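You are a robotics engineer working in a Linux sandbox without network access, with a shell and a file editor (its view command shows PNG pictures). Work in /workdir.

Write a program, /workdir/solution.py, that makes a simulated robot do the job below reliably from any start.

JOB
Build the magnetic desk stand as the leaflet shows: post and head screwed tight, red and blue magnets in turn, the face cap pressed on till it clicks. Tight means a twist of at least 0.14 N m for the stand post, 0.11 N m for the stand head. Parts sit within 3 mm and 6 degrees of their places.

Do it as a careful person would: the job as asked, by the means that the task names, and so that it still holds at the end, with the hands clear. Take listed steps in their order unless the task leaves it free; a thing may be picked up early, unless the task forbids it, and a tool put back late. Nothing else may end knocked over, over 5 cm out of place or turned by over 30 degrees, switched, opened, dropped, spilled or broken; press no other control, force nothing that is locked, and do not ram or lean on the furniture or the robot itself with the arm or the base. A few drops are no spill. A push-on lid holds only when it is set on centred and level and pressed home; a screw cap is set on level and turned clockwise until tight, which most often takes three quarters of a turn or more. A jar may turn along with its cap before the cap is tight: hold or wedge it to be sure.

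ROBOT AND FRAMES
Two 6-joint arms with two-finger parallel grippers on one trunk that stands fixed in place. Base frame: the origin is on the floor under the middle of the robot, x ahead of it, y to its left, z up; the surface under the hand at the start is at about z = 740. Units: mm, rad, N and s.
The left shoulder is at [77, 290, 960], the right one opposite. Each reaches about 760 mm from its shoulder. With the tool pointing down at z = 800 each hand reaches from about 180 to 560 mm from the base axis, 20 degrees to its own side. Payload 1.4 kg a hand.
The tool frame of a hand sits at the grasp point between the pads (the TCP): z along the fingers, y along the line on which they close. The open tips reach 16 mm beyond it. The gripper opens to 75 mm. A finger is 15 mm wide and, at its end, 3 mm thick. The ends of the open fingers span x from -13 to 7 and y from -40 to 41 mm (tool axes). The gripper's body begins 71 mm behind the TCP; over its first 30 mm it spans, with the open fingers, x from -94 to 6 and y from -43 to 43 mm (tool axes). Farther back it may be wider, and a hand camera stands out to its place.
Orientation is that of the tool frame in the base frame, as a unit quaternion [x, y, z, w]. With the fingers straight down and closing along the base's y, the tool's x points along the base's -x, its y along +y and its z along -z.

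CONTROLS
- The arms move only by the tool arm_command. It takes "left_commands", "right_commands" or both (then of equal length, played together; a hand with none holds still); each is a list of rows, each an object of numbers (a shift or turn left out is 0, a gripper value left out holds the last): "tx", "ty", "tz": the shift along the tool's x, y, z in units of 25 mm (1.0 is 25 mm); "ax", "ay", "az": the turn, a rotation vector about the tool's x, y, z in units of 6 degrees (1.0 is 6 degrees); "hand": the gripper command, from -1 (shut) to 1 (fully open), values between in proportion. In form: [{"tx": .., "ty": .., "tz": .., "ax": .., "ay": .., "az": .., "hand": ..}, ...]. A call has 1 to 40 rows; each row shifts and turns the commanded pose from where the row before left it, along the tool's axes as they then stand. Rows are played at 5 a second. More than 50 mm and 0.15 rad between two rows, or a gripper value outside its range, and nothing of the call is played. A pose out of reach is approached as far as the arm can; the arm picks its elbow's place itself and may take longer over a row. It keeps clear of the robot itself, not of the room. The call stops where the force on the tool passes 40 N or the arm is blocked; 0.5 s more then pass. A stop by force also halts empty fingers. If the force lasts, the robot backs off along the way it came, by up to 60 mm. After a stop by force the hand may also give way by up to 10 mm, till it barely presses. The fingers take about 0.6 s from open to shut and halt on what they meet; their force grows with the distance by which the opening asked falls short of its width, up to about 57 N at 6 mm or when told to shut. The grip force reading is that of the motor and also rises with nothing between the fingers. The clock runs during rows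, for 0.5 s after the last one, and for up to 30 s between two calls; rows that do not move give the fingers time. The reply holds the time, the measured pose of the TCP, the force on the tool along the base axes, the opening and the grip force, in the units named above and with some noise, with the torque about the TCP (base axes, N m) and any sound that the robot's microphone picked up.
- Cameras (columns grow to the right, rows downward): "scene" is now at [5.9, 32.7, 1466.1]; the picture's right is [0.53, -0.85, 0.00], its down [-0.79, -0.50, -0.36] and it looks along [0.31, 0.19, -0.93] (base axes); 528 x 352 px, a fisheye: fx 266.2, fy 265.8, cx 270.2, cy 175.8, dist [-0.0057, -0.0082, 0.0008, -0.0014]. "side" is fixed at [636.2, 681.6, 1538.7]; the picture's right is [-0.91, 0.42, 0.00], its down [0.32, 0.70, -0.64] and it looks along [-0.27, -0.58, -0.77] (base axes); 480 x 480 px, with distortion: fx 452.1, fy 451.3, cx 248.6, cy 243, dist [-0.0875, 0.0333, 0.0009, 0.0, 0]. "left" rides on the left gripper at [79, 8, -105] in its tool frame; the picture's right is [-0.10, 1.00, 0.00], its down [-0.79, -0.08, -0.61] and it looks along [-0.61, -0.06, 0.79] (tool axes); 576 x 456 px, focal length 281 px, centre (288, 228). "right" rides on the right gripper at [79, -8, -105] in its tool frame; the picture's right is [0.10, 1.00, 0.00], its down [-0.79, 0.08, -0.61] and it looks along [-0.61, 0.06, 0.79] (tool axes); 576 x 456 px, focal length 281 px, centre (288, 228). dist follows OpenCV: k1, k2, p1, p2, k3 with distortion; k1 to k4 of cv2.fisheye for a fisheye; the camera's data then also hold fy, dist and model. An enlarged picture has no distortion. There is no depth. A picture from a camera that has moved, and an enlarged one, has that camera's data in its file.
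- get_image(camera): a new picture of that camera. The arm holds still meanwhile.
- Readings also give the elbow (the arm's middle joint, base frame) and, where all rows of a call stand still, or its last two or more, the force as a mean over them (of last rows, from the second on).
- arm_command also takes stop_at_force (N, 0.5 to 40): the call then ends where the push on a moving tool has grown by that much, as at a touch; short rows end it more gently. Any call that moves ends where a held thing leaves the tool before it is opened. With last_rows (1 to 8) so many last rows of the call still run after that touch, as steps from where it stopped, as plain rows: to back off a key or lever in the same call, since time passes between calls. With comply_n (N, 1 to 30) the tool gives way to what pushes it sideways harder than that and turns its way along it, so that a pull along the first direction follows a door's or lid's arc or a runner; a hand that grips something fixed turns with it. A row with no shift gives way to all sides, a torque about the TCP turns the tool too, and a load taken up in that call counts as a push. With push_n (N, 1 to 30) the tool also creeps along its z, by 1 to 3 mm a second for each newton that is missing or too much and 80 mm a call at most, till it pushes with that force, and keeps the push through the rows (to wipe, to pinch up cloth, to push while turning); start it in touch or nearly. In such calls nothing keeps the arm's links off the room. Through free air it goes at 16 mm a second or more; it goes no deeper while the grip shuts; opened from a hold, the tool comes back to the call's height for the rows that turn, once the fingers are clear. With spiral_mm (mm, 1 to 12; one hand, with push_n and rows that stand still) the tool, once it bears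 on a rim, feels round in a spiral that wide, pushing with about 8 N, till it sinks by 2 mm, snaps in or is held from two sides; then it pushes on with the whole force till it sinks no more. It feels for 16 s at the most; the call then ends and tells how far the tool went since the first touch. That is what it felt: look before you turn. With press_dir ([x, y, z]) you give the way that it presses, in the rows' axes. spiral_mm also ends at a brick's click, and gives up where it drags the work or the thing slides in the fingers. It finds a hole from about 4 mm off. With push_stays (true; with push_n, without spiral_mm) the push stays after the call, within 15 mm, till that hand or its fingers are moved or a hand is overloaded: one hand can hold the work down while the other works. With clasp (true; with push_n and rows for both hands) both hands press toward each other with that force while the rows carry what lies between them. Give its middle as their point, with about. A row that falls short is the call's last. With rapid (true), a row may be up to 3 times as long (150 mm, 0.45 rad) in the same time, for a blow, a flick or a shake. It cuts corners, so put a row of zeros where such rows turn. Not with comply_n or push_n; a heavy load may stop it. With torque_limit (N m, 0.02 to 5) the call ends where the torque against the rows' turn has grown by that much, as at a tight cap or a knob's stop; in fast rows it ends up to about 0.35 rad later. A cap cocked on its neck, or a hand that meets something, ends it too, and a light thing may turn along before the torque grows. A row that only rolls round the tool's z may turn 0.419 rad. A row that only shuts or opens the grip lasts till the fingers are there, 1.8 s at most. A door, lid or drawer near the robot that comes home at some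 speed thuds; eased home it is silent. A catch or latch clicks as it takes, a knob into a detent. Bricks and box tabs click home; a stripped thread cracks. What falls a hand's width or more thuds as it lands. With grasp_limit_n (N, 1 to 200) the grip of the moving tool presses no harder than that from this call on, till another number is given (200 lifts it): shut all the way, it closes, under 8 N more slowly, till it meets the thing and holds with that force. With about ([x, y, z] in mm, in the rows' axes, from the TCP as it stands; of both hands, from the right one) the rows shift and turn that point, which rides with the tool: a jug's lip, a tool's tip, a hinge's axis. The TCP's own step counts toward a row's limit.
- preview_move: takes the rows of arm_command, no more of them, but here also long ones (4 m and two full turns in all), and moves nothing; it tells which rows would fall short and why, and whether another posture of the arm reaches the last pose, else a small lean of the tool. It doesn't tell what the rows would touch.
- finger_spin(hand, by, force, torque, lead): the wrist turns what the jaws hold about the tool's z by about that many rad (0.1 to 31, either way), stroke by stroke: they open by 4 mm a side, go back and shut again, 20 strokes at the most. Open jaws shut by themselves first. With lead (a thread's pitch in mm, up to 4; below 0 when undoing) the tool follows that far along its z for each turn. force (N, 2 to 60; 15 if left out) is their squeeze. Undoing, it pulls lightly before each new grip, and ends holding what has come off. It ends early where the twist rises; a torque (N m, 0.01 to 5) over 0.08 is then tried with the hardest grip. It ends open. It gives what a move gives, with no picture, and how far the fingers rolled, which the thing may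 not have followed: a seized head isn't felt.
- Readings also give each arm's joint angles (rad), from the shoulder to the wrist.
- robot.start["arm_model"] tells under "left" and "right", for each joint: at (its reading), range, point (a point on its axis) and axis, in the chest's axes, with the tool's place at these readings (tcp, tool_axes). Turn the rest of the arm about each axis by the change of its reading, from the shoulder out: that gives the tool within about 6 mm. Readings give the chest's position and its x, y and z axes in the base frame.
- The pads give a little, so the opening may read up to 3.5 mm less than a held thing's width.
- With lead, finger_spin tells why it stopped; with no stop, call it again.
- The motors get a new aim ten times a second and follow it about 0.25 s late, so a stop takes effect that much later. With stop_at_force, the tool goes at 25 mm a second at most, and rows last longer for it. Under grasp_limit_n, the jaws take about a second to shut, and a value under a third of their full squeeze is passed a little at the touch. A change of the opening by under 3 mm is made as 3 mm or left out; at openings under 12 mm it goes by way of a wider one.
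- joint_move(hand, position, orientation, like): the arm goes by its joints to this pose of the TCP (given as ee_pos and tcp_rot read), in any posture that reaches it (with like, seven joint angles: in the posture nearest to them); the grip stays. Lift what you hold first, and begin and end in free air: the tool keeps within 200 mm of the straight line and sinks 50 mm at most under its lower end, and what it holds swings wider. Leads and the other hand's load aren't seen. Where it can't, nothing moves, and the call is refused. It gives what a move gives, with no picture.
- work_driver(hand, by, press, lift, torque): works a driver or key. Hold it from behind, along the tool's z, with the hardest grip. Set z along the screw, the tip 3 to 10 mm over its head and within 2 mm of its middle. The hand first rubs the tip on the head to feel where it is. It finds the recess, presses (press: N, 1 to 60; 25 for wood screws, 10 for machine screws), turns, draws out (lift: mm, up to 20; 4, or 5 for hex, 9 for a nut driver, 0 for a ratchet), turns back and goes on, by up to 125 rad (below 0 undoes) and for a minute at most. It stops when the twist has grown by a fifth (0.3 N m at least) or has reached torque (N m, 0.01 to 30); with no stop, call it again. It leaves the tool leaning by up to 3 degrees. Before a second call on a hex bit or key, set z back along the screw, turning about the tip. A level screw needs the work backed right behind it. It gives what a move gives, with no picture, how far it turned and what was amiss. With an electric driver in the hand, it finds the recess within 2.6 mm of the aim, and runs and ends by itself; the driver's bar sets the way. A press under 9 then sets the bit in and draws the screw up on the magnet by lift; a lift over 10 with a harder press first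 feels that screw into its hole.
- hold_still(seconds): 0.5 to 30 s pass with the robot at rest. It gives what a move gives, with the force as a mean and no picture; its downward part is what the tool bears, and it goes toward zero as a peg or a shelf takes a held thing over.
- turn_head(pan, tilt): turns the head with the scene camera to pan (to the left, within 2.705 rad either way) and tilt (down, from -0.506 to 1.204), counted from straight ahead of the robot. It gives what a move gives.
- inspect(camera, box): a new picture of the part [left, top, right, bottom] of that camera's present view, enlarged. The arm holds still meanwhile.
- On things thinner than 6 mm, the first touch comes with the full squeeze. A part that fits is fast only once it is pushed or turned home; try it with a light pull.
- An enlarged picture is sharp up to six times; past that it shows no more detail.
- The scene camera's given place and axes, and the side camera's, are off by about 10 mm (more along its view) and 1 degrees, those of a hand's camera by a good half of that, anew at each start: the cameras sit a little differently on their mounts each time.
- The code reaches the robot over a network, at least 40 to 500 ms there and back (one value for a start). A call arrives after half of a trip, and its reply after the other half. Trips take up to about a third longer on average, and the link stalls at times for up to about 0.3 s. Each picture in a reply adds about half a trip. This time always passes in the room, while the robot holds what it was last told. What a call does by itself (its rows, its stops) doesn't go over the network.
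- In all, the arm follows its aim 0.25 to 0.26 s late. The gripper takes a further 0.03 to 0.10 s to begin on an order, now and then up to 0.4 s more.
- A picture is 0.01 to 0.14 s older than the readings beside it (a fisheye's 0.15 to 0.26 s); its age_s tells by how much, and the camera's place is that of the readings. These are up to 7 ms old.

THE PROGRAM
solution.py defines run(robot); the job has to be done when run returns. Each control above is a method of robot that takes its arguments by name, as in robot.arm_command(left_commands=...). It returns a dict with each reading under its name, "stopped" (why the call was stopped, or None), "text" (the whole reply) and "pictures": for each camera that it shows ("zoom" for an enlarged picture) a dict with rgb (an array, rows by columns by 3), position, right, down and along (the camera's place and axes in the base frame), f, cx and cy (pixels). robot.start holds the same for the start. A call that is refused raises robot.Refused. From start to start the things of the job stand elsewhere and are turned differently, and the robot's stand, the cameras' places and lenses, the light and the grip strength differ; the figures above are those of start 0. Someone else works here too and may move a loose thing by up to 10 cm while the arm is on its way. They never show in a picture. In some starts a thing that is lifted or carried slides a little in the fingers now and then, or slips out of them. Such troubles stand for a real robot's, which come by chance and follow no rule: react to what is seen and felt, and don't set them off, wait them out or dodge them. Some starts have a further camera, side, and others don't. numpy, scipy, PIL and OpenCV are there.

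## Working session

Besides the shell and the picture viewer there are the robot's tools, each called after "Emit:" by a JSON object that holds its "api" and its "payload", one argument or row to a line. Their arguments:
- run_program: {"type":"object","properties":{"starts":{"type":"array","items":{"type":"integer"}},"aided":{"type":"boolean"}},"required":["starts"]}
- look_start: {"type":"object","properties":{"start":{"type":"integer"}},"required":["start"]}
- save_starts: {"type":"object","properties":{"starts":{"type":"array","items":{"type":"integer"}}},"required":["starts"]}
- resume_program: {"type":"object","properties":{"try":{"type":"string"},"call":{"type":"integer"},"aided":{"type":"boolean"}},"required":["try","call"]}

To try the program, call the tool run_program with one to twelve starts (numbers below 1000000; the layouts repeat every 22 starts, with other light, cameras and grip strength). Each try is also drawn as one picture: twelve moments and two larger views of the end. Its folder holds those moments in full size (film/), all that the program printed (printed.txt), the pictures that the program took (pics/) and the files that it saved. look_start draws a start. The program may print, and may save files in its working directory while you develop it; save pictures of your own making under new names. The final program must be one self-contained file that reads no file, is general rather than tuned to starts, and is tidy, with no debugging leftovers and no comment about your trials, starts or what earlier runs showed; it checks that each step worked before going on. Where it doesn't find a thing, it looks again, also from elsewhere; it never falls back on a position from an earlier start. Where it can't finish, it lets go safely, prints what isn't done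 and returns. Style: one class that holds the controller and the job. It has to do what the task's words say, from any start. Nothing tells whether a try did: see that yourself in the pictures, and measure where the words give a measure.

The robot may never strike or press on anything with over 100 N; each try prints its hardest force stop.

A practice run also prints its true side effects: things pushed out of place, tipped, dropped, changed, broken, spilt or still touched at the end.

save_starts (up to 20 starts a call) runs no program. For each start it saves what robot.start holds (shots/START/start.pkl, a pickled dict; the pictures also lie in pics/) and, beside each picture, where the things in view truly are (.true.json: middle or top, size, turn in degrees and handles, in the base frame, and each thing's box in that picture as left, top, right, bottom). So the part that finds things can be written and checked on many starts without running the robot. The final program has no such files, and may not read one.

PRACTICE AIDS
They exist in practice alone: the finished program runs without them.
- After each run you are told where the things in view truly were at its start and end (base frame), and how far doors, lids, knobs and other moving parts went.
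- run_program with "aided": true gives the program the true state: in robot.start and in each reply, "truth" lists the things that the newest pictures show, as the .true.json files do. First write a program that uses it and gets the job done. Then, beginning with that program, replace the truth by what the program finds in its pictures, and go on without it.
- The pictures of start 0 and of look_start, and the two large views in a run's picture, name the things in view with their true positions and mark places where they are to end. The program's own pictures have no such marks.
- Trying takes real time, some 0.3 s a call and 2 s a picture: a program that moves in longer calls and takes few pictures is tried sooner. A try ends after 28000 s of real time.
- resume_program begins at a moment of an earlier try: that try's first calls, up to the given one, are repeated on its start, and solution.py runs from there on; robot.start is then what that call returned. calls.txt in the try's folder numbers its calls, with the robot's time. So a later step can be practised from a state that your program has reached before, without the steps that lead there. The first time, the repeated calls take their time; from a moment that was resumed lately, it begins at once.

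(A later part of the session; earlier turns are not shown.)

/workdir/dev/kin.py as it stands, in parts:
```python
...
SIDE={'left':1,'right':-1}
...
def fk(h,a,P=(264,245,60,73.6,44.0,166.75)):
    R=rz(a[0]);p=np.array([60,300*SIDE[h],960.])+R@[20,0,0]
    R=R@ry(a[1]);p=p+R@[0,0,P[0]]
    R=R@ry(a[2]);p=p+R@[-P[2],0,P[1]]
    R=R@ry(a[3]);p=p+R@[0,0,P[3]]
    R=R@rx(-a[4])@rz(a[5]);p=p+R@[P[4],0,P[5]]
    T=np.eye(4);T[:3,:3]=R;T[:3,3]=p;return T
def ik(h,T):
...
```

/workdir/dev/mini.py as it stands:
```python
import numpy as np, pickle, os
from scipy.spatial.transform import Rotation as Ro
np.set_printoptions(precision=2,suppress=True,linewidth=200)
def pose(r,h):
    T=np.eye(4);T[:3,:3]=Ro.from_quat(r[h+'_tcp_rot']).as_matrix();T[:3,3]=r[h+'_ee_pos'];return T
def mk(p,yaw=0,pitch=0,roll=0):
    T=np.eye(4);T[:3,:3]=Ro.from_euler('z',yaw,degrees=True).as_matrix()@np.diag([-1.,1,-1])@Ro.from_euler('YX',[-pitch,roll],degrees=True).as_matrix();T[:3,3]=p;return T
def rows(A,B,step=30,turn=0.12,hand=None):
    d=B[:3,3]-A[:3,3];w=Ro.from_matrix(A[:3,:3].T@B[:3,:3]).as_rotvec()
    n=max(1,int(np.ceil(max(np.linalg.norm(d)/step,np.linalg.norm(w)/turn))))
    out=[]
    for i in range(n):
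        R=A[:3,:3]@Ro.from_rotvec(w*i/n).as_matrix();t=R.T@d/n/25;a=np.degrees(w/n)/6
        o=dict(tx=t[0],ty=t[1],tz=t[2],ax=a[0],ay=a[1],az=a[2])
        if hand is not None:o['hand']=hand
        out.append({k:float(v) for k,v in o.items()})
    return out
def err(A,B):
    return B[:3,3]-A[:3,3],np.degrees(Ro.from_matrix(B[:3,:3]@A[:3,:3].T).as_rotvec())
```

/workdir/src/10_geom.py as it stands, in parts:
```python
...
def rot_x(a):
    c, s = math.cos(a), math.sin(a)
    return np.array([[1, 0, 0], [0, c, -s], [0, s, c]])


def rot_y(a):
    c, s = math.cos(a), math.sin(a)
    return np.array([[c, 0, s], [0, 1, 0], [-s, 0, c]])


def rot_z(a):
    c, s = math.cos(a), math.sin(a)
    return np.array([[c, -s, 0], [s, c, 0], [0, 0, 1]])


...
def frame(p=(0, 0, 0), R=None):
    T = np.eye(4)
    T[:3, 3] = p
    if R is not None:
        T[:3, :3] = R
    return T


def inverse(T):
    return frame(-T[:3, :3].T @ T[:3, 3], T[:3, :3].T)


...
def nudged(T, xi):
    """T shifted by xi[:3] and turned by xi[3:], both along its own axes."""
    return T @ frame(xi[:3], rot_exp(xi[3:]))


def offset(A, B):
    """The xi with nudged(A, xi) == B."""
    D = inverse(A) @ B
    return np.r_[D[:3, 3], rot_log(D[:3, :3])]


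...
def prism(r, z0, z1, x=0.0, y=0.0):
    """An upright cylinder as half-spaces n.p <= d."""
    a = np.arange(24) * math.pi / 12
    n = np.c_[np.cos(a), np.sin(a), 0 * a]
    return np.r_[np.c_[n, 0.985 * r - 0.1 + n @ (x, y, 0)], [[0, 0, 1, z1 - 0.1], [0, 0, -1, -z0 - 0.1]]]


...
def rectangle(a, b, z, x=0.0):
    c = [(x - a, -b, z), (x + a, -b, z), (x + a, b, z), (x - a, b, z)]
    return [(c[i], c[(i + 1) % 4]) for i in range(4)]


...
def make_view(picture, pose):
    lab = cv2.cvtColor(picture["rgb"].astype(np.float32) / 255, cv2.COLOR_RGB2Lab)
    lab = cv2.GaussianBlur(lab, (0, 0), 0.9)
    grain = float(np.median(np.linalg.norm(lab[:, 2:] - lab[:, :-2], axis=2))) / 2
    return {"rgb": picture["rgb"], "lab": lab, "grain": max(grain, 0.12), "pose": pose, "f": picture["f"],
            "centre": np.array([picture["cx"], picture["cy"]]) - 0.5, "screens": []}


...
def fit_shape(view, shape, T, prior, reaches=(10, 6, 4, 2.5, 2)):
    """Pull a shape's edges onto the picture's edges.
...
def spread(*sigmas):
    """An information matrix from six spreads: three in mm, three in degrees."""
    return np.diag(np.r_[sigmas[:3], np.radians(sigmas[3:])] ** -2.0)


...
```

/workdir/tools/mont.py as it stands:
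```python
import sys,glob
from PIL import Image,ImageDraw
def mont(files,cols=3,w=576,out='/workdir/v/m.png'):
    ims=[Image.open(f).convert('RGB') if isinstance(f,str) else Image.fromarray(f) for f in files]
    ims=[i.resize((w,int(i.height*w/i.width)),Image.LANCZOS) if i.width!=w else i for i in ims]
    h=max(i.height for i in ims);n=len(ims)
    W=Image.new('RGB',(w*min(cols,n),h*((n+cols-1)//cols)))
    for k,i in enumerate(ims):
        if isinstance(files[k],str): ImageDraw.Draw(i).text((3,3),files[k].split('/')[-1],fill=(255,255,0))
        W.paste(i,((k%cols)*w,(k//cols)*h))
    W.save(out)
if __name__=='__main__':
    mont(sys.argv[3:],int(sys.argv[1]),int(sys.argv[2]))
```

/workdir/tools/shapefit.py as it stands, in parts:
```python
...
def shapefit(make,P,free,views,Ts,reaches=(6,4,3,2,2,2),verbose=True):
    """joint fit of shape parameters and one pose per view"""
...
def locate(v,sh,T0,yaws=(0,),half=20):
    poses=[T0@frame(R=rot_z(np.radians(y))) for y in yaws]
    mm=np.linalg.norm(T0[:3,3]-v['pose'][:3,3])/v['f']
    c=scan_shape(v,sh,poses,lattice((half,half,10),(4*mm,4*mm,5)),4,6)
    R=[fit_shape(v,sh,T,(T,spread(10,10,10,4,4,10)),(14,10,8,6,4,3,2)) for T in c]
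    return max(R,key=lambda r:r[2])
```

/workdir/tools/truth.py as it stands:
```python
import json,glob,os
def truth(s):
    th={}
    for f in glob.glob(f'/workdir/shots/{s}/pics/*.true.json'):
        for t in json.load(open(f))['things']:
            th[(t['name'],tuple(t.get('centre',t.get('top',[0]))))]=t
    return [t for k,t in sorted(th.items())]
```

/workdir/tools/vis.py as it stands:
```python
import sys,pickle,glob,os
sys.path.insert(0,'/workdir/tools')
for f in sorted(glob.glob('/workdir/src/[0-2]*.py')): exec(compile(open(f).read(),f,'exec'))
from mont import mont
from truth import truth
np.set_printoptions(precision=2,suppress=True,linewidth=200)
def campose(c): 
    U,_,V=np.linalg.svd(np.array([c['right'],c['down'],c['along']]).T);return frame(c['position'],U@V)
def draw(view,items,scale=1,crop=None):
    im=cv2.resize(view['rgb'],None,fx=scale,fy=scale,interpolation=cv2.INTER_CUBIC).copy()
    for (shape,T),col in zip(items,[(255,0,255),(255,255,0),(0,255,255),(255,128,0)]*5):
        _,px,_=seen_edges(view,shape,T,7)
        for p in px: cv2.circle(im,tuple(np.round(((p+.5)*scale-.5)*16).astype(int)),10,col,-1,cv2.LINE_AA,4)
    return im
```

View /workdir/v/m.png

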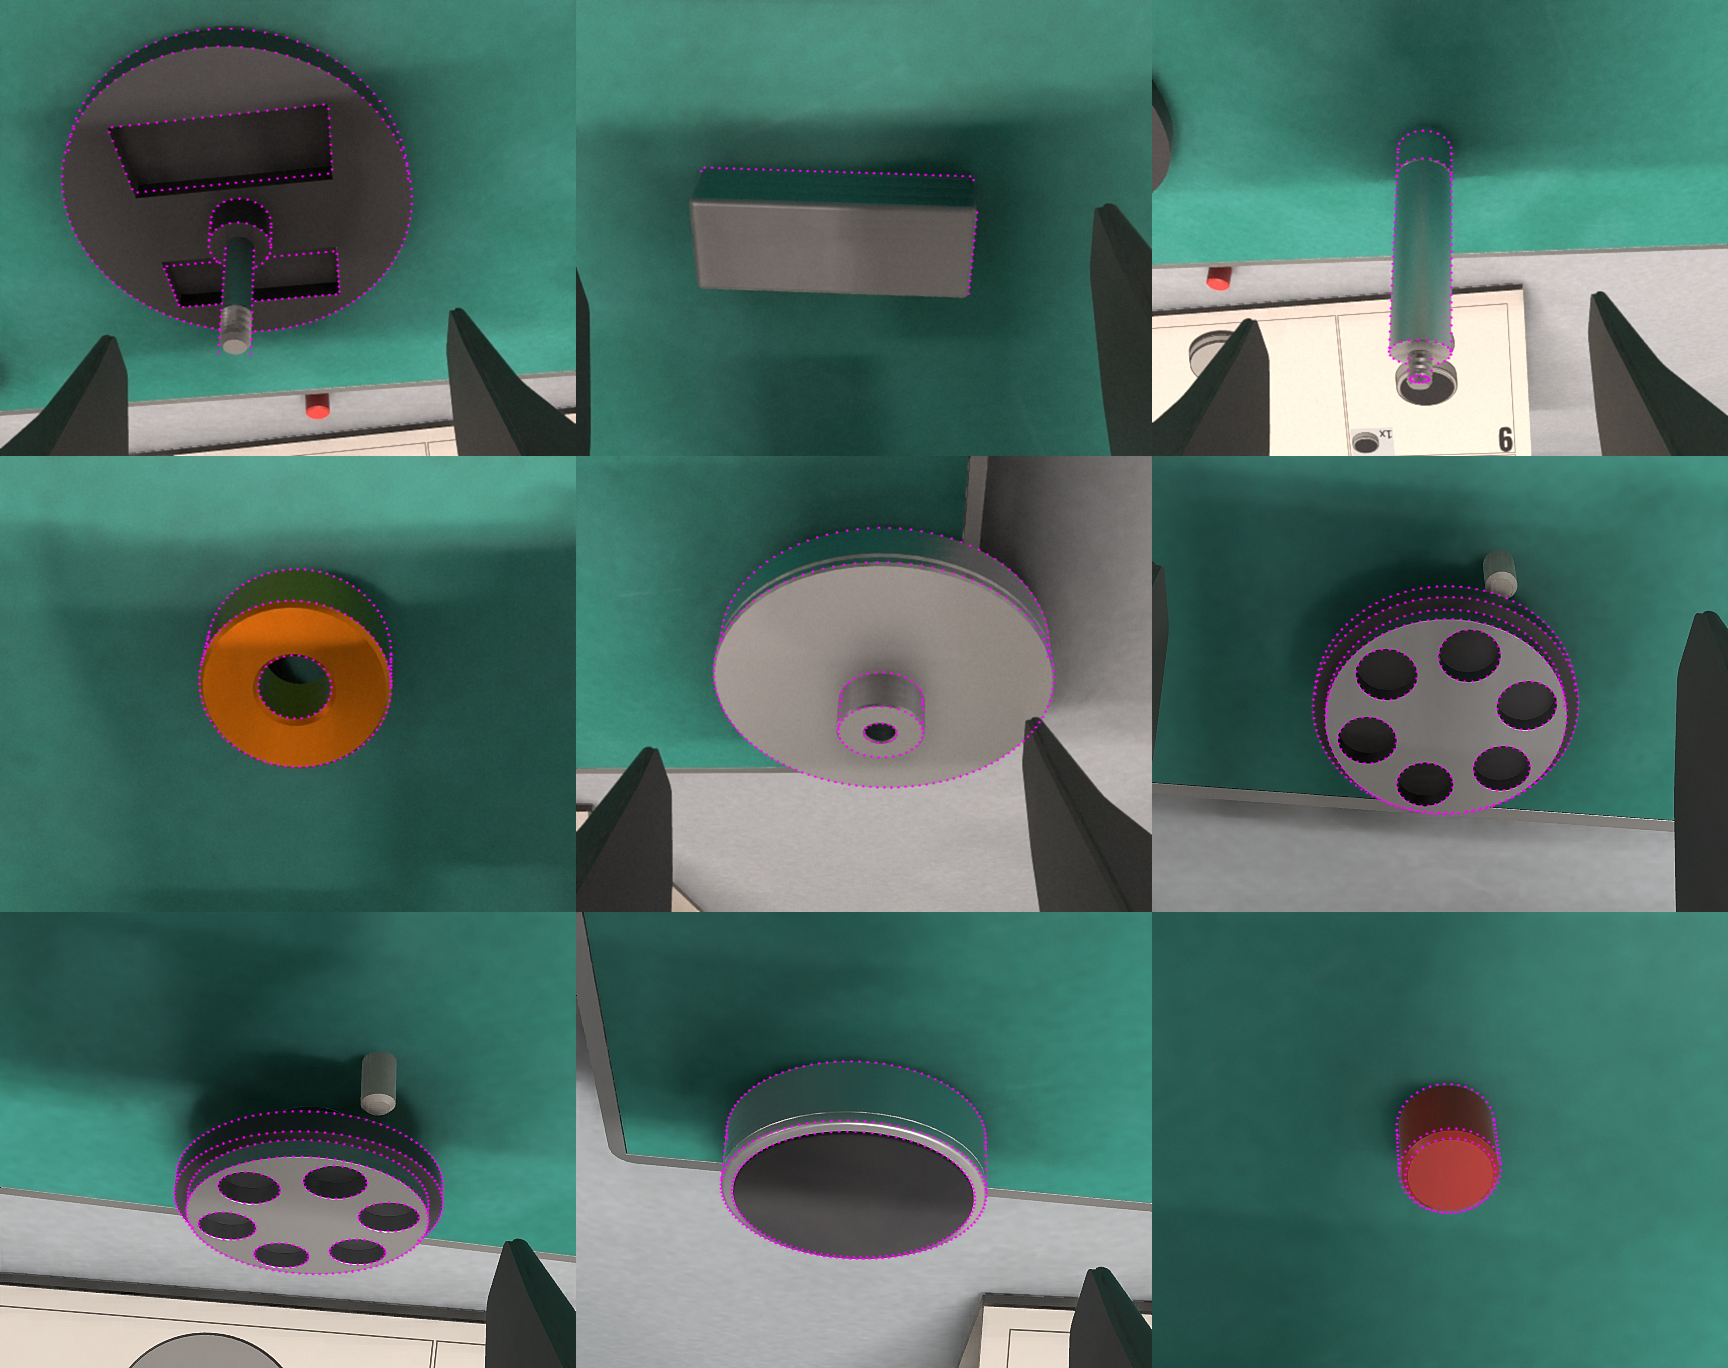

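```bash
cd /workdir; cat dev/mini.py dev/kin.py - > solution.py <<'E'
def run(robot):
    C={h:pose(robot.start,h) for h in('left','right')}
    log=[];rng=np.random.default_rng(0)
    F=np.array([t['centre'] for t in robot.start['truth'] if t['name']=='stand foot'][0]);F[2]=770
    def go(h,B,hand=None):
        R=rows(C[h],B,hand=hand)+[{}]*2
        r=robot.arm_command(**{h+'_commands':R});C[h]=B.copy();return r
    def proj(h,T,P):
        cp=T[:3,:3]@[79,8 if h=='left' else -8,-105]+T[:3,3]
        s=1 if h=='left' else -1
        A=T[:3,:3]@np.array([[-.1*s,1,0],[-.79,-.08*s,-.61],[-.61,-.06*s,.79]]).T
        q=A.T@(np.array(P)-cp);return q[:2]/q[2]*281+[288,228],q[2]
    def shot(h,r,tag):
        u,d=proj(h,pose(r,h),F);half=75/d*281
        u=np.clip(u,[half*1.27,half],[575-half*1.27,455-half])
        c=robot.inspect(camera=h,box=[int(u[0]-half),int(u[1]-half),int(u[0]+half),int(u[1]+half)])['pictures']['zoom']
        log.append((tag,h,{k:v for k,v in r.items() if k not in('truth','text')},c,ik(h,C[h])))
    for h in SIDE:go(h,mk([300,330*SIDE[h],950]))
    for h in SIDE:
        az=np.degrees(np.arctan2(F[1]-300*SIDE[h],F[0]-60));n=0
        while n<16:
            p=F+[0,0,rng.uniform(85,160)]+np.r_[rng.uniform(-130,40),rng.uniform(-90,90),0]
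            B=mk(p,az+rng.uniform(-80,80),rng.uniform(-10,40),rng.uniform(-15,15));a=ik(h,B)
            if a is None or a[2]<0.75 or abs(a[3])>1.45 or abs(a[5])>1.9:continue
            u,d=proj(h,B,F)
            if abs(u[0]-288)>150 or not 100<u[1]<200 or d<140:continue
            n+=1;shot(h,go(h,B),'r')
        a=ik(h,mk(F+[-20,0,130],az,25))
        for j in range(6):
            for s in(1,-1):
                go(h,fk(h,a+s*np.eye(6)[j]*0.07));shot(h,go(h,fk(h,a)),'j%d%+d'%(j,s))
        go(h,mk([300,330*SIDE[h],950]))
    pickle.dump((F,log),open('log.pkl','wb'))
E
```

```text
(no output)
```

Emit:
{"api": "run_program", "payload": {
  "starts": [0,15],
  "aided": true
}}

```text
start 0: the program ran to its end; ended at 210 s after 140 calls; force stops 0; side effects: none; picture: runs/009_start0/film.png
truly, at the start (base frame, mm): ballast weight middle [345.0, 185.0, 759.0], turned -87.0 degrees; ballast weight middle [410.0, 185.0, 759.0], turned -94.0 degrees; foot cover middle [530.0, 374.0, 764.0], turned -153.0 degrees; trim ring middle [365.0, 315.0, 757.0], turned -90.0 degrees; red magnet middle [608.0, 64.0, 746.0], turned 130.0 degrees; blue magnet middle [437.0, -108.0, 758.0], turned 151.0 degrees; red magnet middle [411.0, -69.0, 758.0], turned 22.0 degrees; blue magnet middle [298.0, -106.0, 758.0], turned -91.0 degrees; red magnet middle [400.0, -216.0, 758.0], turned -90.0 degrees; blue magnet middle [340.0, -216.0, 758.0], turned -90.0 degrees; stand post middle [515.0, 185.0, 800.0], turned -90.0 degrees; stand head middle [543.0, -94.0, 763.0], turned 141.0 degrees; face cap middle [572.0, -243.0, 760.0], turned -43.0 degrees; desk stand pallet middle [440.0, 50.0, 751.0], turned -90.0 degrees; stand foot middle [480.0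, 50.0, 780.0], turned -90.0 degrees
truly, at the end (base frame, mm): ballast weight middle [345.0, 185.0, 759.0], turned -87.0 degrees; ballast weight middle [410.0, 185.0, 759.0], turned -94.0 degrees; foot cover middle [530.0, 374.0, 764.0], turned -153.0 degrees; trim ring middle [365.0, 315.0, 757.0], turned -90.0 degrees; red magnet middle [608.0, 64.0, 746.0], turned 130.0 degrees; blue magnet middle [437.0, -108.0, 758.0], turned 151.0 degrees; red magnet middle [411.0, -69.0, 758.0], turned 22.0 degrees; blue magnet middle [298.0, -106.0, 758.0], turned -91.0 degrees; red magnet middle [400.0, -216.0, 758.0], turned -90.0 degrees; blue magnet middle [340.0, -216.0, 758.0], turned -90.0 degrees; stand post middle [515.0, 185.0, 800.0], turned -90.0 degrees; stand head middle [543.0, -94.0, 763.0], turned 141.0 degrees; face cap middle [572.0, -243.0, 760.0], turned -43.0 degrees; desk stand pallet middle [440.0, 50.0, 751.0], turned -90.0 degrees; stand foot middle [480.0, 50.0, 780.0], turned -90.0 degrees

start 15: the program ran to its end; ended at 192 s after 140 calls; force stops 0; side effects: none; picture: runs/009_start15/film.png
truly, at the start (base frame, mm): ballast weight middle [295.0, 135.0, 759.0], turned -87.0 degrees; ballast weight middle [360.0, 135.0, 759.0], turned -94.0 degrees; foot cover middle [412.0, 326.0, 764.0], turned -166.0 degrees; trim ring middle [315.0, 265.0, 757.0], turned -90.0 degrees; red magnet middle [560.0, 76.0, 746.0], turned -64.0 degrees; blue magnet middle [228.0, -200.0, 746.0], turned 85.0 degrees; red magnet middle [537.0, -35.0, 758.0], turned 176.0 degrees; blue magnet middle [314.0, -159.0, 758.0], turned -175.0 degrees; red magnet middle [350.0, -266.0, 758.0], turned -90.0 degrees; blue magnet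 middle [290.0, -266.0, 758.0], turned -90.0 degrees; stand post middle [465.0, 135.0, 800.0], turned -90.0 degrees; stand head middle [455.0, -176.0, 763.0], turned -23.0 degrees; face cap middle [509.0, -290.0, 760.0], turned -62.0 degrees; desk stand pallet middle [390.0, 0.0, 751.0], turned -90.0 degrees; stand foot middle [430.0, 0.0, 780.0], turned -90.0 degrees
truly, at the end (base frame, mm): ballast weight middle [295.0, 135.0, 759.0], turned -87.0 degrees; ballast weight middle [360.0, 135.0, 759.0], turned -94.0 degrees; foot cover middle [412.0, 326.0, 764.0], turned -166.0 degrees; trim ring middle [315.0, 265.0, 757.0], turned -90.0 degrees; red magnet middle [560.0, 76.0, 746.0], turned -64.0 degrees; blue magnet middle [228.0, -200.0, 746.0], turned 85.0 degrees; red magnet middle [537.0, -35.0, 758.0], turned 176.0 degrees; blue magnet middle [314.0, -159.0, 758.0], turned -175.0 degrees; red magnet middle [350.0, -266.0, 758.0], turned -90.0 degrees; blue magnet middle [290.0, -266.0, 758.0], turned -90.0 degrees; stand post middle [465.0, 135.0, 800.0], turned -90.0 degrees; stand head middle [455.0, -176.0, 763.0], turned -23.0 degrees; face cap middle [509.0, -290.0, 760.0], turned -62.0 degrees; desk stand pallet middle [390.0, 0.0, 751.0], turned -90.0 degrees; stand foot middle [430.0, 0.0, 780.0], turned -90.0 degrees; blue t-shirt middle [557.0, 603.0, 784.0], its own corners (two of the hem, then the upper outer ends) [[463.0, 595.0, 743.0], [567.0, 621.0, 742.0], [476.0, 478.0, 752.0], [489.0, 662.0, 741.0]], the middle of its top edge [666.0, 571.0, 744.0], 12% lying open
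```

```bash
cd /workdir; cat > tools/m2.py <<'E'
from shapefit import *
def foot(h=8,px=24.5,pa=10.5,pb=27.5,br=9,bh=18,sr=4,tr=3.0):
    return dict(circles=[(0,0,h,50),(0,0,0,50),(0,0,bh,br),(0,0,h,br),(0,0,56,tr)],walls=[(sr,bh,55),(br,h,bh)],lines=rectangle(pa,pb,h,px)+rectangle(pa,pb,h,-px),solids=[prism(50,0,h),prism(br,h,bh),prism(sr,bh,55)])
import inspect
P={k:v.default for k,v in inspect.signature(foot).parameters.items()}
for f in sorted(glob.glob('runs/009*/log.pkl')):
    F,L=pickle.load(open(f,'rb'));V=[make_view(l[3],campose(l[3])) for l in L]
    R=[locate(v,foot(),frame((*F[:2],752)),(-6,-3,0,3,6),30) for v in V]
    print(np.array([r[2] for r in R]))
    ii=list(range(0,16,2))+list(range(28,44,2))
    P2,Ts=shapefit(foot,P,list(P),[V[i] for i in ii],[R[i][0] for i in ii])
    pickle.dump(R,open(f.replace('log','fit'),'wb'))
mont([draw(V[i],[(foot(**P2),T)]) for i,T in list(zip(ii,Ts))[::3]],3,576)
E
time python3 tools/m2.py
```

```text
[0.6  0.55 0.56 0.53 0.59 0.59 0.55 0.44 0.47 0.55 0.56 0.55 0.35 0.6  0.4  0.57 0.57 0.56 0.57 0.52 0.56 0.51 0.53 0.54 0.53 0.51 0.52 0.52 0.61 0.65 0.66 0.65 0.63 0.63 0.64 0.59 0.64 0.62 0.63
 0.63 0.56 0.68 0.62 0.61 0.62 0.62 0.62 0.62 0.61 0.63 0.6  0.61 0.6  0.6  0.6  0.61]
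{'h': 8.14, 'px': 23.01, 'pa': 10.76, 'pb': 27.76, 'br': 8.89, 'bh': 18.14, 'sr': 3.98, 'tr': 3.13} med 0.1
[0.64 0.6  0.59 0.6  0.64 0.68 0.61 0.61 0.69 0.63 0.61 0.61 0.6  0.65 0.63 0.63 0.61 0.62 0.62 0.59 0.61 0.57 0.57 0.57 0.57 0.56 0.58 0.57 0.59 0.43 0.56 0.6  0.31 0.57 0.59 0.56 0.56 0.31 0.3
 0.39 0.31 0.59 0.59 0.26 0.52 0.55 0.53 0.53 0.52 0.6  0.53 0.56 0.6  0.58 0.58 0.57]
{'h': 8.12, 'px': 23.02, 'pa': 10.78, 'pb': 27.76, 'br': 8.87, 'bh': 18.05, 'sr': 3.97, 'tr': 1.7} med 0.11
real	2m45.373s
user	3m9.623s
sys	0m7.736s
```

View /workdir/v/m.png

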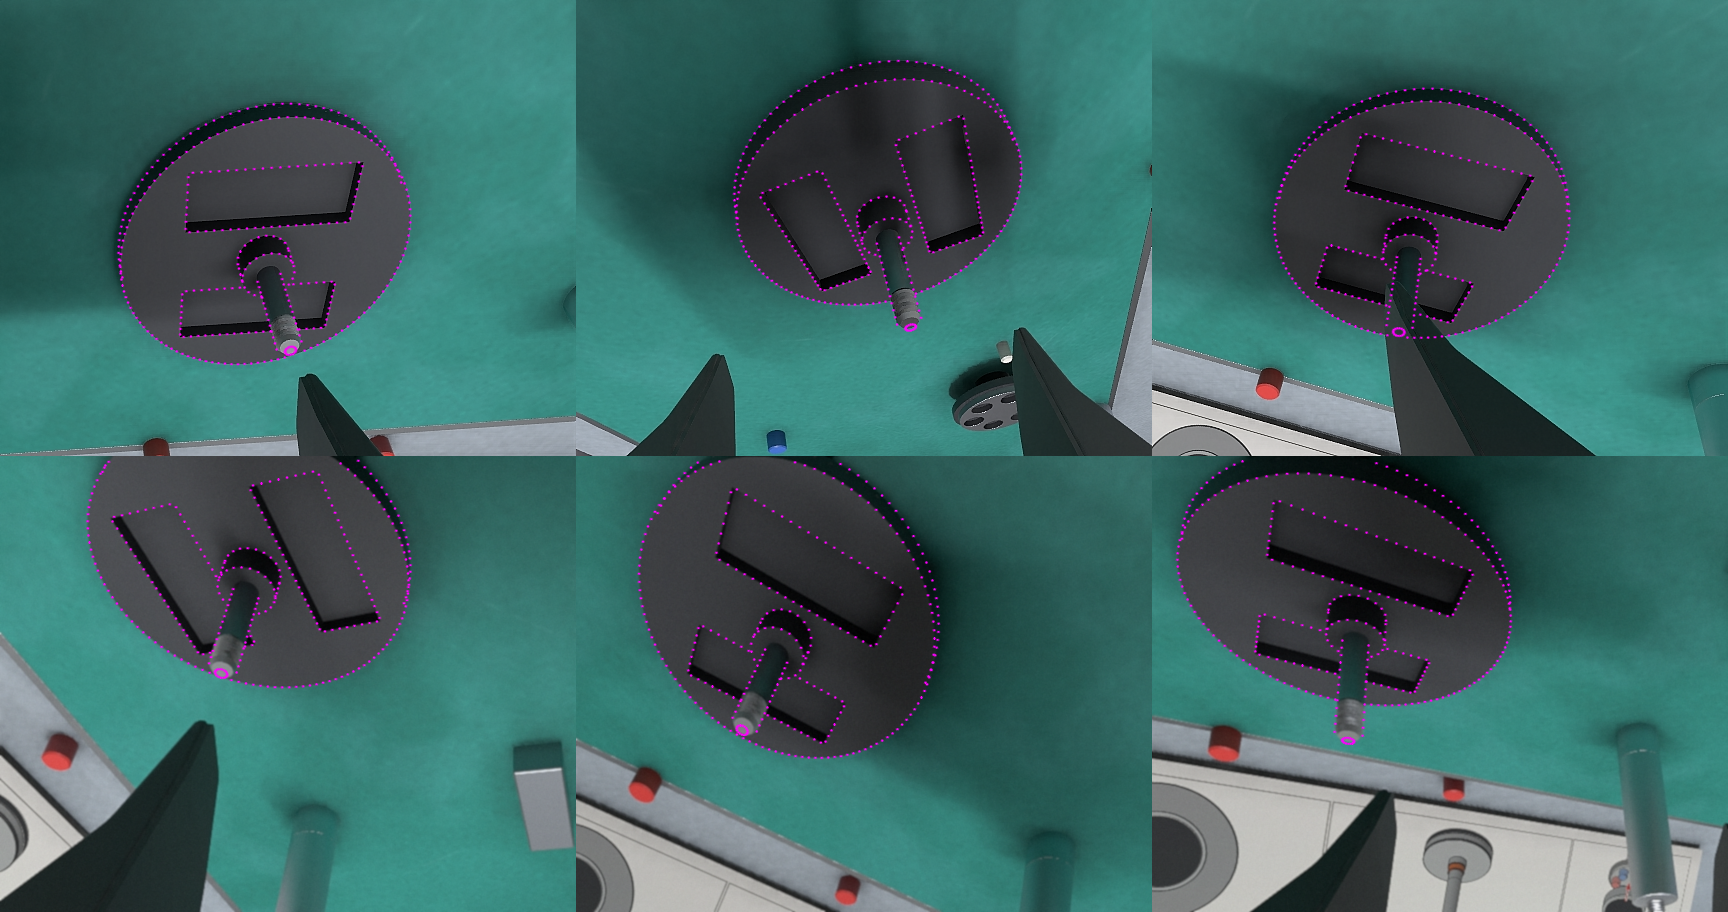

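```bash
cd /workdir; cat > tools/m3.py <<'E'
from shapefit import *
def foot(h=8,px=23,pa=10.75,pb=27.75,br=8.9,bh=18,sr=4,tr=3.1):
    return dict(circles=[(0,0,h,50),(0,0,0,50),(0,0,bh,br),(0,0,h,br),(0,0,56,tr)],walls=[(sr,bh,55),(br,h,bh)],lines=rectangle(pa,pb,h,px)+rectangle(pa,pb,h,-px),solids=[prism(50,0,h),prism(br,h,bh),prism(sr,bh,55)])
out=[]
for f in sorted(glob.glob('runs/009*/log.pkl')):
    F,L=pickle.load(open(f,'rb'));R=pickle.load(open(f.replace('log','fit'),'rb'));D=[]
    for l,r in zip(L,R):
        v=make_view(l[3],campose(l[3]));T,I,s=fit_shape(v,foot(),r[0],(r[0],spread(10,10,10,4,4,10)))
        D.append(dict(tag=l[0],h=l[1],r=l[2],cmd=l[4],cam=v['pose'],rel=inverse(v['pose'])@T,info=I,share=s))
    out.append((F,D))
pickle.dump(out,open('v/cal.pkl','wb'))
E
python3 tools/m3.py; cat > tools/m4.py <<'E'
from vis import *
sys.path.insert(0,'dev');from kin import fk,ik,canon,SIDE;from mini import pose
def chain(h,a):
    R=rot_z(a[0]);p=np.array([60,300*SIDE[h],960.]);O=[p];A=[R[:,2]];p=p+R@[20,0,0]
    O.append(p);A.append(R[:,1]);R=R@rot_y(a[1]);p=p+R@[0,0,264]
    O.append(p);A.append(R[:,1]);R=R@rot_y(a[2]);p=p+R@[-60,0,245]
    O.append(p);A.append(R[:,1]);R=R@rot_y(a[3]);p=p+R@[0,0,73.6]
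    O.append(p);A.append(-R[:,0]);R=R@rot_x(-a[4]);O.append(p);A.append(R[:,2]);R=R@rot_z(a[5])
    return np.array(O),np.array(A),p+R@[5,0,70]
def grav(h,a):
    O,A,g=chain(h,a);C=[(1.5,(O[1]+O[2])/2,2),(1.0,(O[2]+O[3])/2,3),(.45,(O[3]+O[4])/2,4),(1.1,g,6)]
    return np.array([sum(m*9.81e-3*np.cross(c-O[j],[0,0,-1])@A[j] for m,c,k in C if j<k) for j in range(6)])
for F,D in pickle.load(open('v/cal.pkl','rb')):
  for h in SIDE:
    S=[d for d in D if d['h']==h and d['share']>.55];W=frame((*F[:2],752))
    M=inverse(pose(S[0]['r'],h))@S[0]['cam']
    for d in S: d['a']=ik(h,d['cam']@inverse(M));d['g']=grav(h,d['a']);d['lag']=d['cmd']-d['a']
    for mode in range(3):
        def res(x,raw=False):
            o=[]
            for d in S:
                a=d['a']+x[:6]+(mode>0)*x[12:18]*d['g']+(mode>1)*x[18:24]*np.tanh(d['lag']/.005)
                e=offset(W,nudged(fk(h,a)@M,x[6:12])@d['rel'])
                o.append(np.r_[e[:3],np.degrees(e[3:])] if raw else e/np.r_[.5,.5,.5,np.radians([.2,.2,.2])])
            return np.array(o) if raw else np.r_[np.ravel(o),x/np.r_[[.05]*6,[4]*3,[.01]*3,[.01]*6,[.01]*6]]
        r=least_squares(res,np.zeros(24),loss='soft_l1',x_scale='jac');E=res(r.x,True);x=r.x
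        print(F[:2],h,len(S),'mode',mode,'rms',np.sqrt((E**2).mean(0)),'off',np.degrees(x[:6]),'cam',x[6:9],np.degrees(x[9:12]))
        if mode:print('      flex',np.degrees(x[12:18]),'play',np.degrees(x[18:]))
        if mode==1 and F[0]>450 and h=='left':
            for d,e in zip(S,E):print('   ',d['tag'],e,np.degrees(d['lag']),d['g'])
E
python3 tools/m4.py
```

```text
[480.  50.] left 25 mode 0 rms [1.34 2.04 1.19 0.14 0.24 0.22] off [ 1.88  2.55 -1.46  2.44 -2.96  0.2 ] cam [4.45 3.08 6.25] [-0.89 -0.32 -0.47]
[480.  50.] left 25 mode 1 rms [0.82 2.25 0.87 0.22 0.18 0.22] off [ 1.96  3.48 -1.84  2.49 -3.04  0.23] cam [4.02 1.83 7.56] [-0.81 -0.28 -0.41]
      flex [-0.   -0.11  0.04  0.43 -0.26  0.05] play [0. 0. 0. 0. 0. 0.]
    r [-0.13 -4.16  1.03 -0.29 -0.04 -0.08] [-0.07  0.94 -0.54  0.41  0.77 -0.64] [ 0.   11.79  5.23  0.19 -0.16 -0.  ]
    r [-0.81  1.46  0.01  0.08 -0.03  0.  ] [ 0.12 -1.3   0.06 -0.59 -0.5   0.65] [ 0.   10.87  5.46  0.45  0.03 -0.  ]
    r [-1.33  0.4  -0.35  0.34 -0.07  0.1 ] [-0.06 -1.65  0.54 -0.63 -0.68  0.73] [ 0.    9.59  5.36  0.84  0.14 -0.01]
    r [-0.32 -6.37  0.18 -0.69  0.   -0.14] [-0.09  1.86 -1.86  0.92 -0.02 -0.41] [ 0.   11.45  5.24  0.17  0.06  0.01]
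    r [ 0.73 -1.87  0.47 -0.23 -0.07 -0.12] [-0.04 -1.65  1.01 -0.76 -0.89  0.84] [0.   9.74 5.41 0.36 0.11 0.01]
    r [-0.37  2.29 -2.36 -0.34 -0.43  0.19] [ 0.54  0.98 -0.25 -0.01  0.3  -0.73] [ 0.   11.49  5.17  0.1   0.14  0.01]
    r [ 0.42 -0.59  0.29 -0.01 -0.25  0.01] [-0.06 -1.86  0.59 -0.76 -0.71  0.74] [ 0.   10.14  5.21  0.51  0.21 -0.01]
    r [-1.29 -4.9   0.55  0.01  0.34 -0.22] [-0.25 -1.69  1.35  0.53  0.42 -0.74] [ 0.    8.18  5.15  0.15  0.05 -0.  ]
    r [-1.96  0.37 -1.55 -0.17  0.36 -0.12] [ 0.13  1.25 -0.65  0.39 -0.75  0.51] [ 0.   10.66  4.97 -0.1   0.15  0.01]
    r [ 0.48 -3.04  0.54 -0.19 -0.02 -0.09] [-0.29 -1.72  0.92 -1.13  0.48 -0.68] [0.   9.4  5.27 0.3  0.14 0.01]
    r [-0.46 -2.7   0.02 -0.09 -0.2   0.1 ] [-0.2   0.98 -0.34 -1.03  0.56 -0.78] [ 0.   10.88  5.48  0.55  0.02  0.01]
    r [ 0.03  0.36 -1.62 -0.25  0.11  0.18] [ 0.4   1.16 -0.66  0.55 -0.92 -0.67] [0.   9.99 5.27 0.2  0.08 0.01]
    r [-2.3  -2.55 -0.22 -0.28  0.39 -0.19] [ 0.22 -0.63  0.86  0.35 -0.7   0.84] [ 0.   10.48  4.84 -0.12 -0.09 -0.01]
    j0+1 [-0.26 -1.89  1.4  -0.   -0.13 -0.01] [-0.06 -1.85  0.95 -1.08 -0.41  0.62] [ 0.   10.42  5.59  0.62 -0.01 -0.  ]
    j0-1 [ 0.74 -0.24  1.29 -0.01 -0.13  0.2 ] [ 0.29 -1.87  0.86 -1.08 -0.44  0.62] [ 0.   10.42  5.59  0.62 -0.01 -0.  ]
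    j1+1 [ 0.84 -0.24  1.39 -0.09 -0.1   0.26] [ 0.23 -1.94  0.73 -0.84 -0.36  0.65] [ 0.   10.42  5.58  0.62 -0.01 -0.  ]
    j1-1 [-0.26 -0.16 -0.26  0.07  0.04  0.23] [ 0.3   1.27  0.6  -0.81 -0.4   0.66] [ 0.   10.16  5.72  0.7  -0.01 -0.  ]
    j2+1 [ 0.23 -0.21 -0.    0.    0.09  0.18] [ 0.26  0.96 -0.67 -0.44 -0.36  0.61] [ 0.   10.14  5.66  0.67 -0.01 -0.  ]
    j2-1 [ 0.08  0.43 -0.21  0.11  0.05  0.3 ] [ 0.24  1.    0.54 -0.27 -0.43  0.64] [ 0.   10.19  5.72  0.71 -0.01 -0.  ]
    j3+1 [ 0.43  0.26 -0.3   0.05  0.04  0.28] [ 0.19  0.97  0.54 -1.1  -0.35  0.61] [ 0.   10.17  5.7   0.69 -0.01 -0.  ]
    j3-1 [-0.29  0.8  -0.05  0.06  0.07  0.29] [ 0.18  1.09  0.44  0.05 -0.35  0.61] [ 0.   10.19  5.73  0.72 -0.01 -0.  ]
    j4+1 [-0.3   0.21 -0.18  0.05  0.12  0.28] [ 0.2   1.    0.55  0.03 -0.94  0.46] [ 0.   10.2   5.73  0.72 -0.02 -0.  ]
    j4-1 [ 0.25  1.36 -0.1   0.19  0.08  0.32] [0.2  1.01 0.56 0.   0.52 0.45] [ 0.   10.2   5.73  0.72  0.    0.  ]
    j5+1 [ 0.21  1.19 -0.17  0.11  0.08  0.47] [ 0.18  1.01  0.54  0.02  0.47 -0.77] [ 0.   10.2   5.73  0.72 -0.    0.  ]
    j5-1 [ 0.54  1.36 -0.38  0.21  0.    0.33] [0.18 0.97 0.55 0.06 0.37 0.59] [ 0.   10.2   5.73  0.72 -0.    0.  ]
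[480.  50.] left 25 mode 2 rms [1.14 1.42 0.62 0.22 0.17 0.17] off [ 2.04  2.57 -3.52  2.89 -3.04  0.26] cam [4.56 0.89 8.98] [-0.88 -0.3  -0.45]
      flex [ 0.   -0.04  0.35  0.06 -0.37  0.03] play [-0.3  -0.08 -0.   -0.08 -0.08  0.  ]
[480.  50.] right 28 mode 0 rms [0.82 1.35 1.39 0.13 0.17 0.16] off [-1.15  0.82  0.22  0.89  1.07 -2.06] cam [2.59 3.43 2.91] [ 0.45  0.04 -0.19]
[480.  50.] right 28 mode 1 rms [0.65 1.34 1.03 0.15 0.1  0.16] off [-1.01  2.12 -1.24  1.14  0.93 -1.97] cam [1.56 2.   2.98] [ 0.42  0.1  -0.1 ]
      flex [ 0.   -0.1   0.16  0.27 -0.16  0.03] play [0. 0. 0. 0. 0. 0.]
[480.  50.] right 28 mode 2 rms [0.39 0.92 0.61 0.11 0.11 0.14] off [-0.93  2.07 -3.53  1.2   0.91 -1.96] cam [1.4  3.5  2.59] [ 0.27  0.11 -0.08]
      flex [-0.   -0.08  0.62 -0.17  0.16  0.05] play [-0.19 -0.11  0.02 -0.03 -0.09 -0.07]
[430.   0.] left 28 mode 0 rms [0.8  1.65 0.85 0.11 0.17 0.16] off [ 0.9  -0.17  1.56 -1.12 -1.92 -5.6 ] cam [ 1.17  4.61 -8.98] [0.38 0.45 0.08]
[430.   0.] left 28 mode 1 rms [0.8  1.3  0.45 0.12 0.15 0.16] off [ 0.98 -2.04  2.33 -0.53 -1.92 -5.55] cam [ 0.92  1.2  -4.78] [0.28 0.37 0.06]
      flex [-0.    0.12 -0.16  0.44  1.74  0.03] play [0. 0. 0. 0. 0. 0.]
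[430.   0.] left 28 mode 2 rms [0.95 0.64 0.27 0.11 0.17 0.1 ] off [ 0.97 -2.14  1.49 -0.43 -1.91 -5.54] cam [ 1.4   1.2  -5.45] [0.26 0.37 0.04]
      flex [-0.    0.14 -0.02  0.21  1.6   0.04] play [-0.26 -0.06 -0.03  0.01 -0.11 -0.06]
[430.   0.] right 22 mode 0 rms [2.47 1.79 3.23 0.26 0.25 0.14] off [ 1.63 -4.4   5.91 -7.48  0.24 -1.4 ] cam [10.43 -5.58 -1.94] [-0.1  -0.42 -1.23]
[430.   0.] right 22 mode 1 rms [2.2  1.66 0.83 0.45 0.2  0.13] off [ 1.88 -9.63  7.5  -7.33 -0.3  -1.45] cam [ 9.77 -6.71  1.97] [-0.32 -0.29 -0.81]
      flex [-0.    0.45 -0.16  0.11  2.1   0.03] play [0. 0. 0. 0. 0. 0.]
[430.   0.] right 22 mode 2 rms [2.09 1.59 0.93 0.5  0.18 0.14] off [ 2.   -9.33  6.36 -6.86 -0.29 -1.36] cam [ 9.61 -7.84  1.67] [-0.46 -0.3  -0.83]
      flex [ 0.    0.44 -0.04  0.09  2.71  0.01] play [-0.16 -0.02 -0.06 -0.04 -0.12  0.02]
```

```bash
cd /workdir; cat > tools/m5.py <<'E'
exec(open('tools/m4.py').read().split('for F,D in')[0])
def fk2(h,a,x):
    T=frame((60,300*SIDE[h],960.));T=nudged(T,np.r_[x[0:3],x[3:5],0])
    T=T@frame(R=rot_z(a[0]))@frame((20+x[5],x[6],0),rot_x(x[7]))@frame(R=rot_y(a[1]))@frame((0,0,264+x[8]),rot_x(x[9])@rot_z(x[10]))@frame(R=rot_y(a[2]))@frame((-60,0,245+x[11]),rot_x(x[12])@rot_z(x[13]))@frame(R=rot_y(a[3]))@frame((0,0,73.6+x[14]),rot_z(x[15]))@frame(R=rot_x(-a[4]))@frame(R=rot_y(x[16]))@frame(R=rot_z(a[5]))@frame((44,0,166.75))
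    return T
dg=np.radians(1)
for F,D in pickle.load(open('v/cal.pkl','rb')):
  for h in SIDE:
    S=[d for d in D if d['h']==h];W=frame((*F[:2],752))
    M=inverse(pose(S[0]['r'],h))@S[0]['cam'];prev=None
    for d in S:
        d['a']=ik(h,d['cam']@inverse(M));d['g']=grav(h,d['a']);d['lag']=d['cmd']-d['a']
        if d['tag']=='r' or d['tag']=='j0+1': d['dir']=np.sign(d['a']-prev['a']) if prev else np.zeros(6)
        else: d['dir']=prev['dir'].copy()
        if d['tag']!='r': d['dir'][int(d['tag'][1])]=-int(d['tag'][2:])
        prev=d
    S=[d for d in S[1:] if d['share']>.5];am=np.mean([d['a'] for d in S],0)
    for mode in ('fp','fpg','fpk','fpgk'):
        def res(x,raw=False):
            o=[]
            for d in S:
                a=d['a']+x[:6]+x[12:18]*d['g']+x[18:24]*d['dir']+('g' in mode)*x[24:30]*(d['a']-am)
                e=offset(W,nudged(fk2(h,a,x[30:]*('k' in mode))@M,x[6:12])@d['rel'])
                o.append(np.r_[e[:3],np.degrees(e[3:])] if raw else e/np.r_[.5,.5,.5,np.radians([.2,.2,.2])])
            return np.array(o) if raw else np.r_[np.ravel(o),x/np.r_[[.05]*6,[4]*3,[.01]*3,[.003]*6,[.01]*6,[.02]*6,3,3,3,dg,dg,2,2,dg,2,dg,dg,2,dg,dg,2,dg,dg]]
        r=least_squares(res,np.zeros(47),loss='soft_l1',x_scale='jac',max_nfev=15);E=res(r.x,True);x=r.x
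        print(F[:2],h,len(S),mode,'rms',np.sqrt((E**2).mean(0)),'flex',np.degrees(x[12:18]),'play',np.degrees(x[18:24]))
        if 'g' in mode:print('     gain%',x[24:30]*100)
        if 'k' in mode:print('     len',x[30:][[0,1,2,5,6,8,11,14]],'ang',np.degrees(x[30:][[3,4,7,9,10,12,13,15,16]]))
E
python3 tools/m5.py
```

```text
[480.  50.] left 24 fp rms [1.4  1.39 1.87 0.66 0.4  0.27] flex [ 0.    0.08  0.04  0.02 -1.05  0.  ] play [-0.15 -0.05  0.09 -0.02 -0.04  0.05]
[480.  50.] left 24 fpg rms [1.04 1.36 1.98 0.72 0.74 0.32] flex [ 0.    0.09  0.03  0.22 -0.01  0.  ] play [-0.15  0.02  0.03 -0.04 -0.    0.08]
     gain% [-0.01 -1.72  0.52  0.86  4.49 -0.36]
[480.  50.] left 24 fpk rms [0.34 0.53 0.18 0.07 0.07 0.06] flex [-0.    0.05  0.22  0.3  -0.43  0.  ] play [-0.14 -0.1  -0.02 -0.04 -0.05 -0.06]
     len [11.5   6.18 -3.14 -0.32 -1.26 -0.21  1.04  0.51] ang [ 0.44 -1.02  0.17 -0.07  0.08  0.37  0.21  0.38  0.03]
[480.  50.] left 24 fpgk rms [1.02 1.05 1.04 0.2  0.19 0.52] flex [-0.    0.05  0.04  0.2  -0.03  0.  ] play [-0.19 -0.02  0.02 -0.05 -0.02  0.26]
     gain% [-1.37 -1.41  1.02  1.19  3.25 -0.41]
     len [ 3.54  4.47 -3.07  1.27  4.31  1.26  1.29  0.08] ang [ 0.38  0.34 -1.21 -0.8   0.07  0.19 -0.18  0.15  0.55]
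[480.  50.] right 27 fp rms [0.49 0.94 0.61 0.12 0.08 0.13] flex [ 0.   -0.07  0.43  0.03  0.1   0.  ] play [-0.08 -0.1   0.03 -0.04 -0.04 -0.07]
[480.  50.] right 27 fpg rms [0.51 0.68 0.54 0.1  0.11 0.16] flex [-0.    0.12  0.26  0.1   0.02  0.  ] play [-0.07 -0.11  0.02 -0.05 -0.03 -0.07]
     gain% [-1.72 -2.42  0.04  0.41 -1.12 -0.2 ]
[480.  50.] right 27 fpk rms [0.37 0.49 0.19 0.05 0.04 0.06] flex [-0.    0.03  0.15  0.13  0.04  0.  ] play [-0.11 -0.09 -0.   -0.01 -0.11 -0.08]
     len [ 7.33 -1.62 -1.47 -0.24 -2.23 -0.97  0.42  0.15] ang [-0.45 -0.94 -0.35  0.09 -0.05 -0.02  0.29 -0.04 -0.28]
[480.  50.] right 27 fpgk rms [0.35 0.49 0.19 0.04 0.04 0.08] flex [0.   0.02 0.17 0.09 0.02 0.  ] play [-0.11 -0.09  0.   -0.01 -0.1  -0.09]
     gain% [-0.42 -0.21 -0.39 -0.36 -0.44 -0.28]
     len [ 5.86 -2.16 -1.37  0.06 -1.41 -0.25  1.25  0.08] ang [-0.44 -0.96 -0.44  0.03 -0.06 -0.11  0.26 -0.03 -0.03]
[430.   0.] left 27 fp rms [0.84 0.46 0.51 0.2  0.24 0.07] flex [-0.    0.04  0.08  0.02  1.24  0.  ] play [-0.16 -0.05 -0.08 -0.01 -0.05 -0.04]
[430.   0.] left 27 fpg rms [0.7  0.53 0.36 0.11 0.14 0.1 ] flex [ 0.   -0.03  0.14  0.02  0.04  0.  ] play [-0.16 -0.05 -0.03 -0.01 -0.03 -0.03]
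     gain% [ 0.45  1.29 -0.63 -0.86 -1.87  0.02]
[430.   0.] left 27 fpk rms [0.29 0.42 0.26 0.07 0.07 0.04] flex [0.   0.02 0.1  0.18 0.32 0.  ] play [-0.18 -0.06 -0.04 -0.02 -0.05 -0.06]
     len [-0.75  7.99 -0.48 -0.62  0.21  0.14  0.33 -0.63] ang [ 0.26 -0.38 -0.23 -0.1  -0.1   0.    0.11 -0.14 -0.03]
[430.   0.] left 27 fpgk rms [0.25 0.26 0.18 0.05 0.06 0.04] flex [0.   0.03 0.08 0.04 0.02 0.  ] play [-0.15 -0.06 -0.02 -0.02 -0.05 -0.09]
     gain% [-0.14 -0.05  0.25 -0.54 -1.08  0.12]
     len [-0.1   8.62 -0.82 -0.62 -1.34 -0.03 -0.6  -0.36] ang [ 0.21 -0.42 -0.01 -0.   -0.06  0.15  0.09  0.03 -0.11]
[430.   0.] right 21 fp rms [2.25 2.02 3.69 0.56 1.81 0.22] flex [ 0.   -0.02 -0.05 -0.12  1.51  0.01] play [-0.08 -0.05 -0.03 -0.02 -0.17 -0.  ]
[430.   0.] right 21 fpg rms [2.18 0.68 1.46 0.28 2.73 0.49] flex [-0.   -0.04 -0.05 -0.59 -0.04  0.01] play [-0.09 -0.01 -0.05 -0.07 -0.13 -0.15]
     gain% [ 3.61  3.24 -1.46 -5.15 -2.    1.59]
[430.   0.] right 21 fpk rms [3.73 3.02 4.14 1.36 4.03 0.27] flex [-0.   -0.02 -0.02 -0.14  0.23  0.  ] play [ 0.03 -0.09 -0.   -0.03 -0.08  0.28]
     len [-0.75 17.88 -1.16 -0.79  0.32 -1.11 -0.95 -0.51] ang [ 0.53 -0.16  0.23 -0.1   0.11 -0.35  0.08 -0.87 -0.3 ]
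[430.   0.] right 21 fpgk rms [2.06 0.78 1.47 0.43 0.5  0.42] flex [ 0.   -0.04 -0.03 -0.71 -0.03  0.01] play [-0.08  0.02 -0.04 -0.04 -0.1  -0.03]
     gain% [ 4.59  7.48 -0.57 -4.96 -2.27  1.1 ]
     len [-5.69 15.03 -4.64 -5.94  1.19 -5.91 -4.47  1.62] ang [ 0.52 -0.44 -0.24 -0.23  0.11 -0.12 -0.06 -0.37 -1.38]
```

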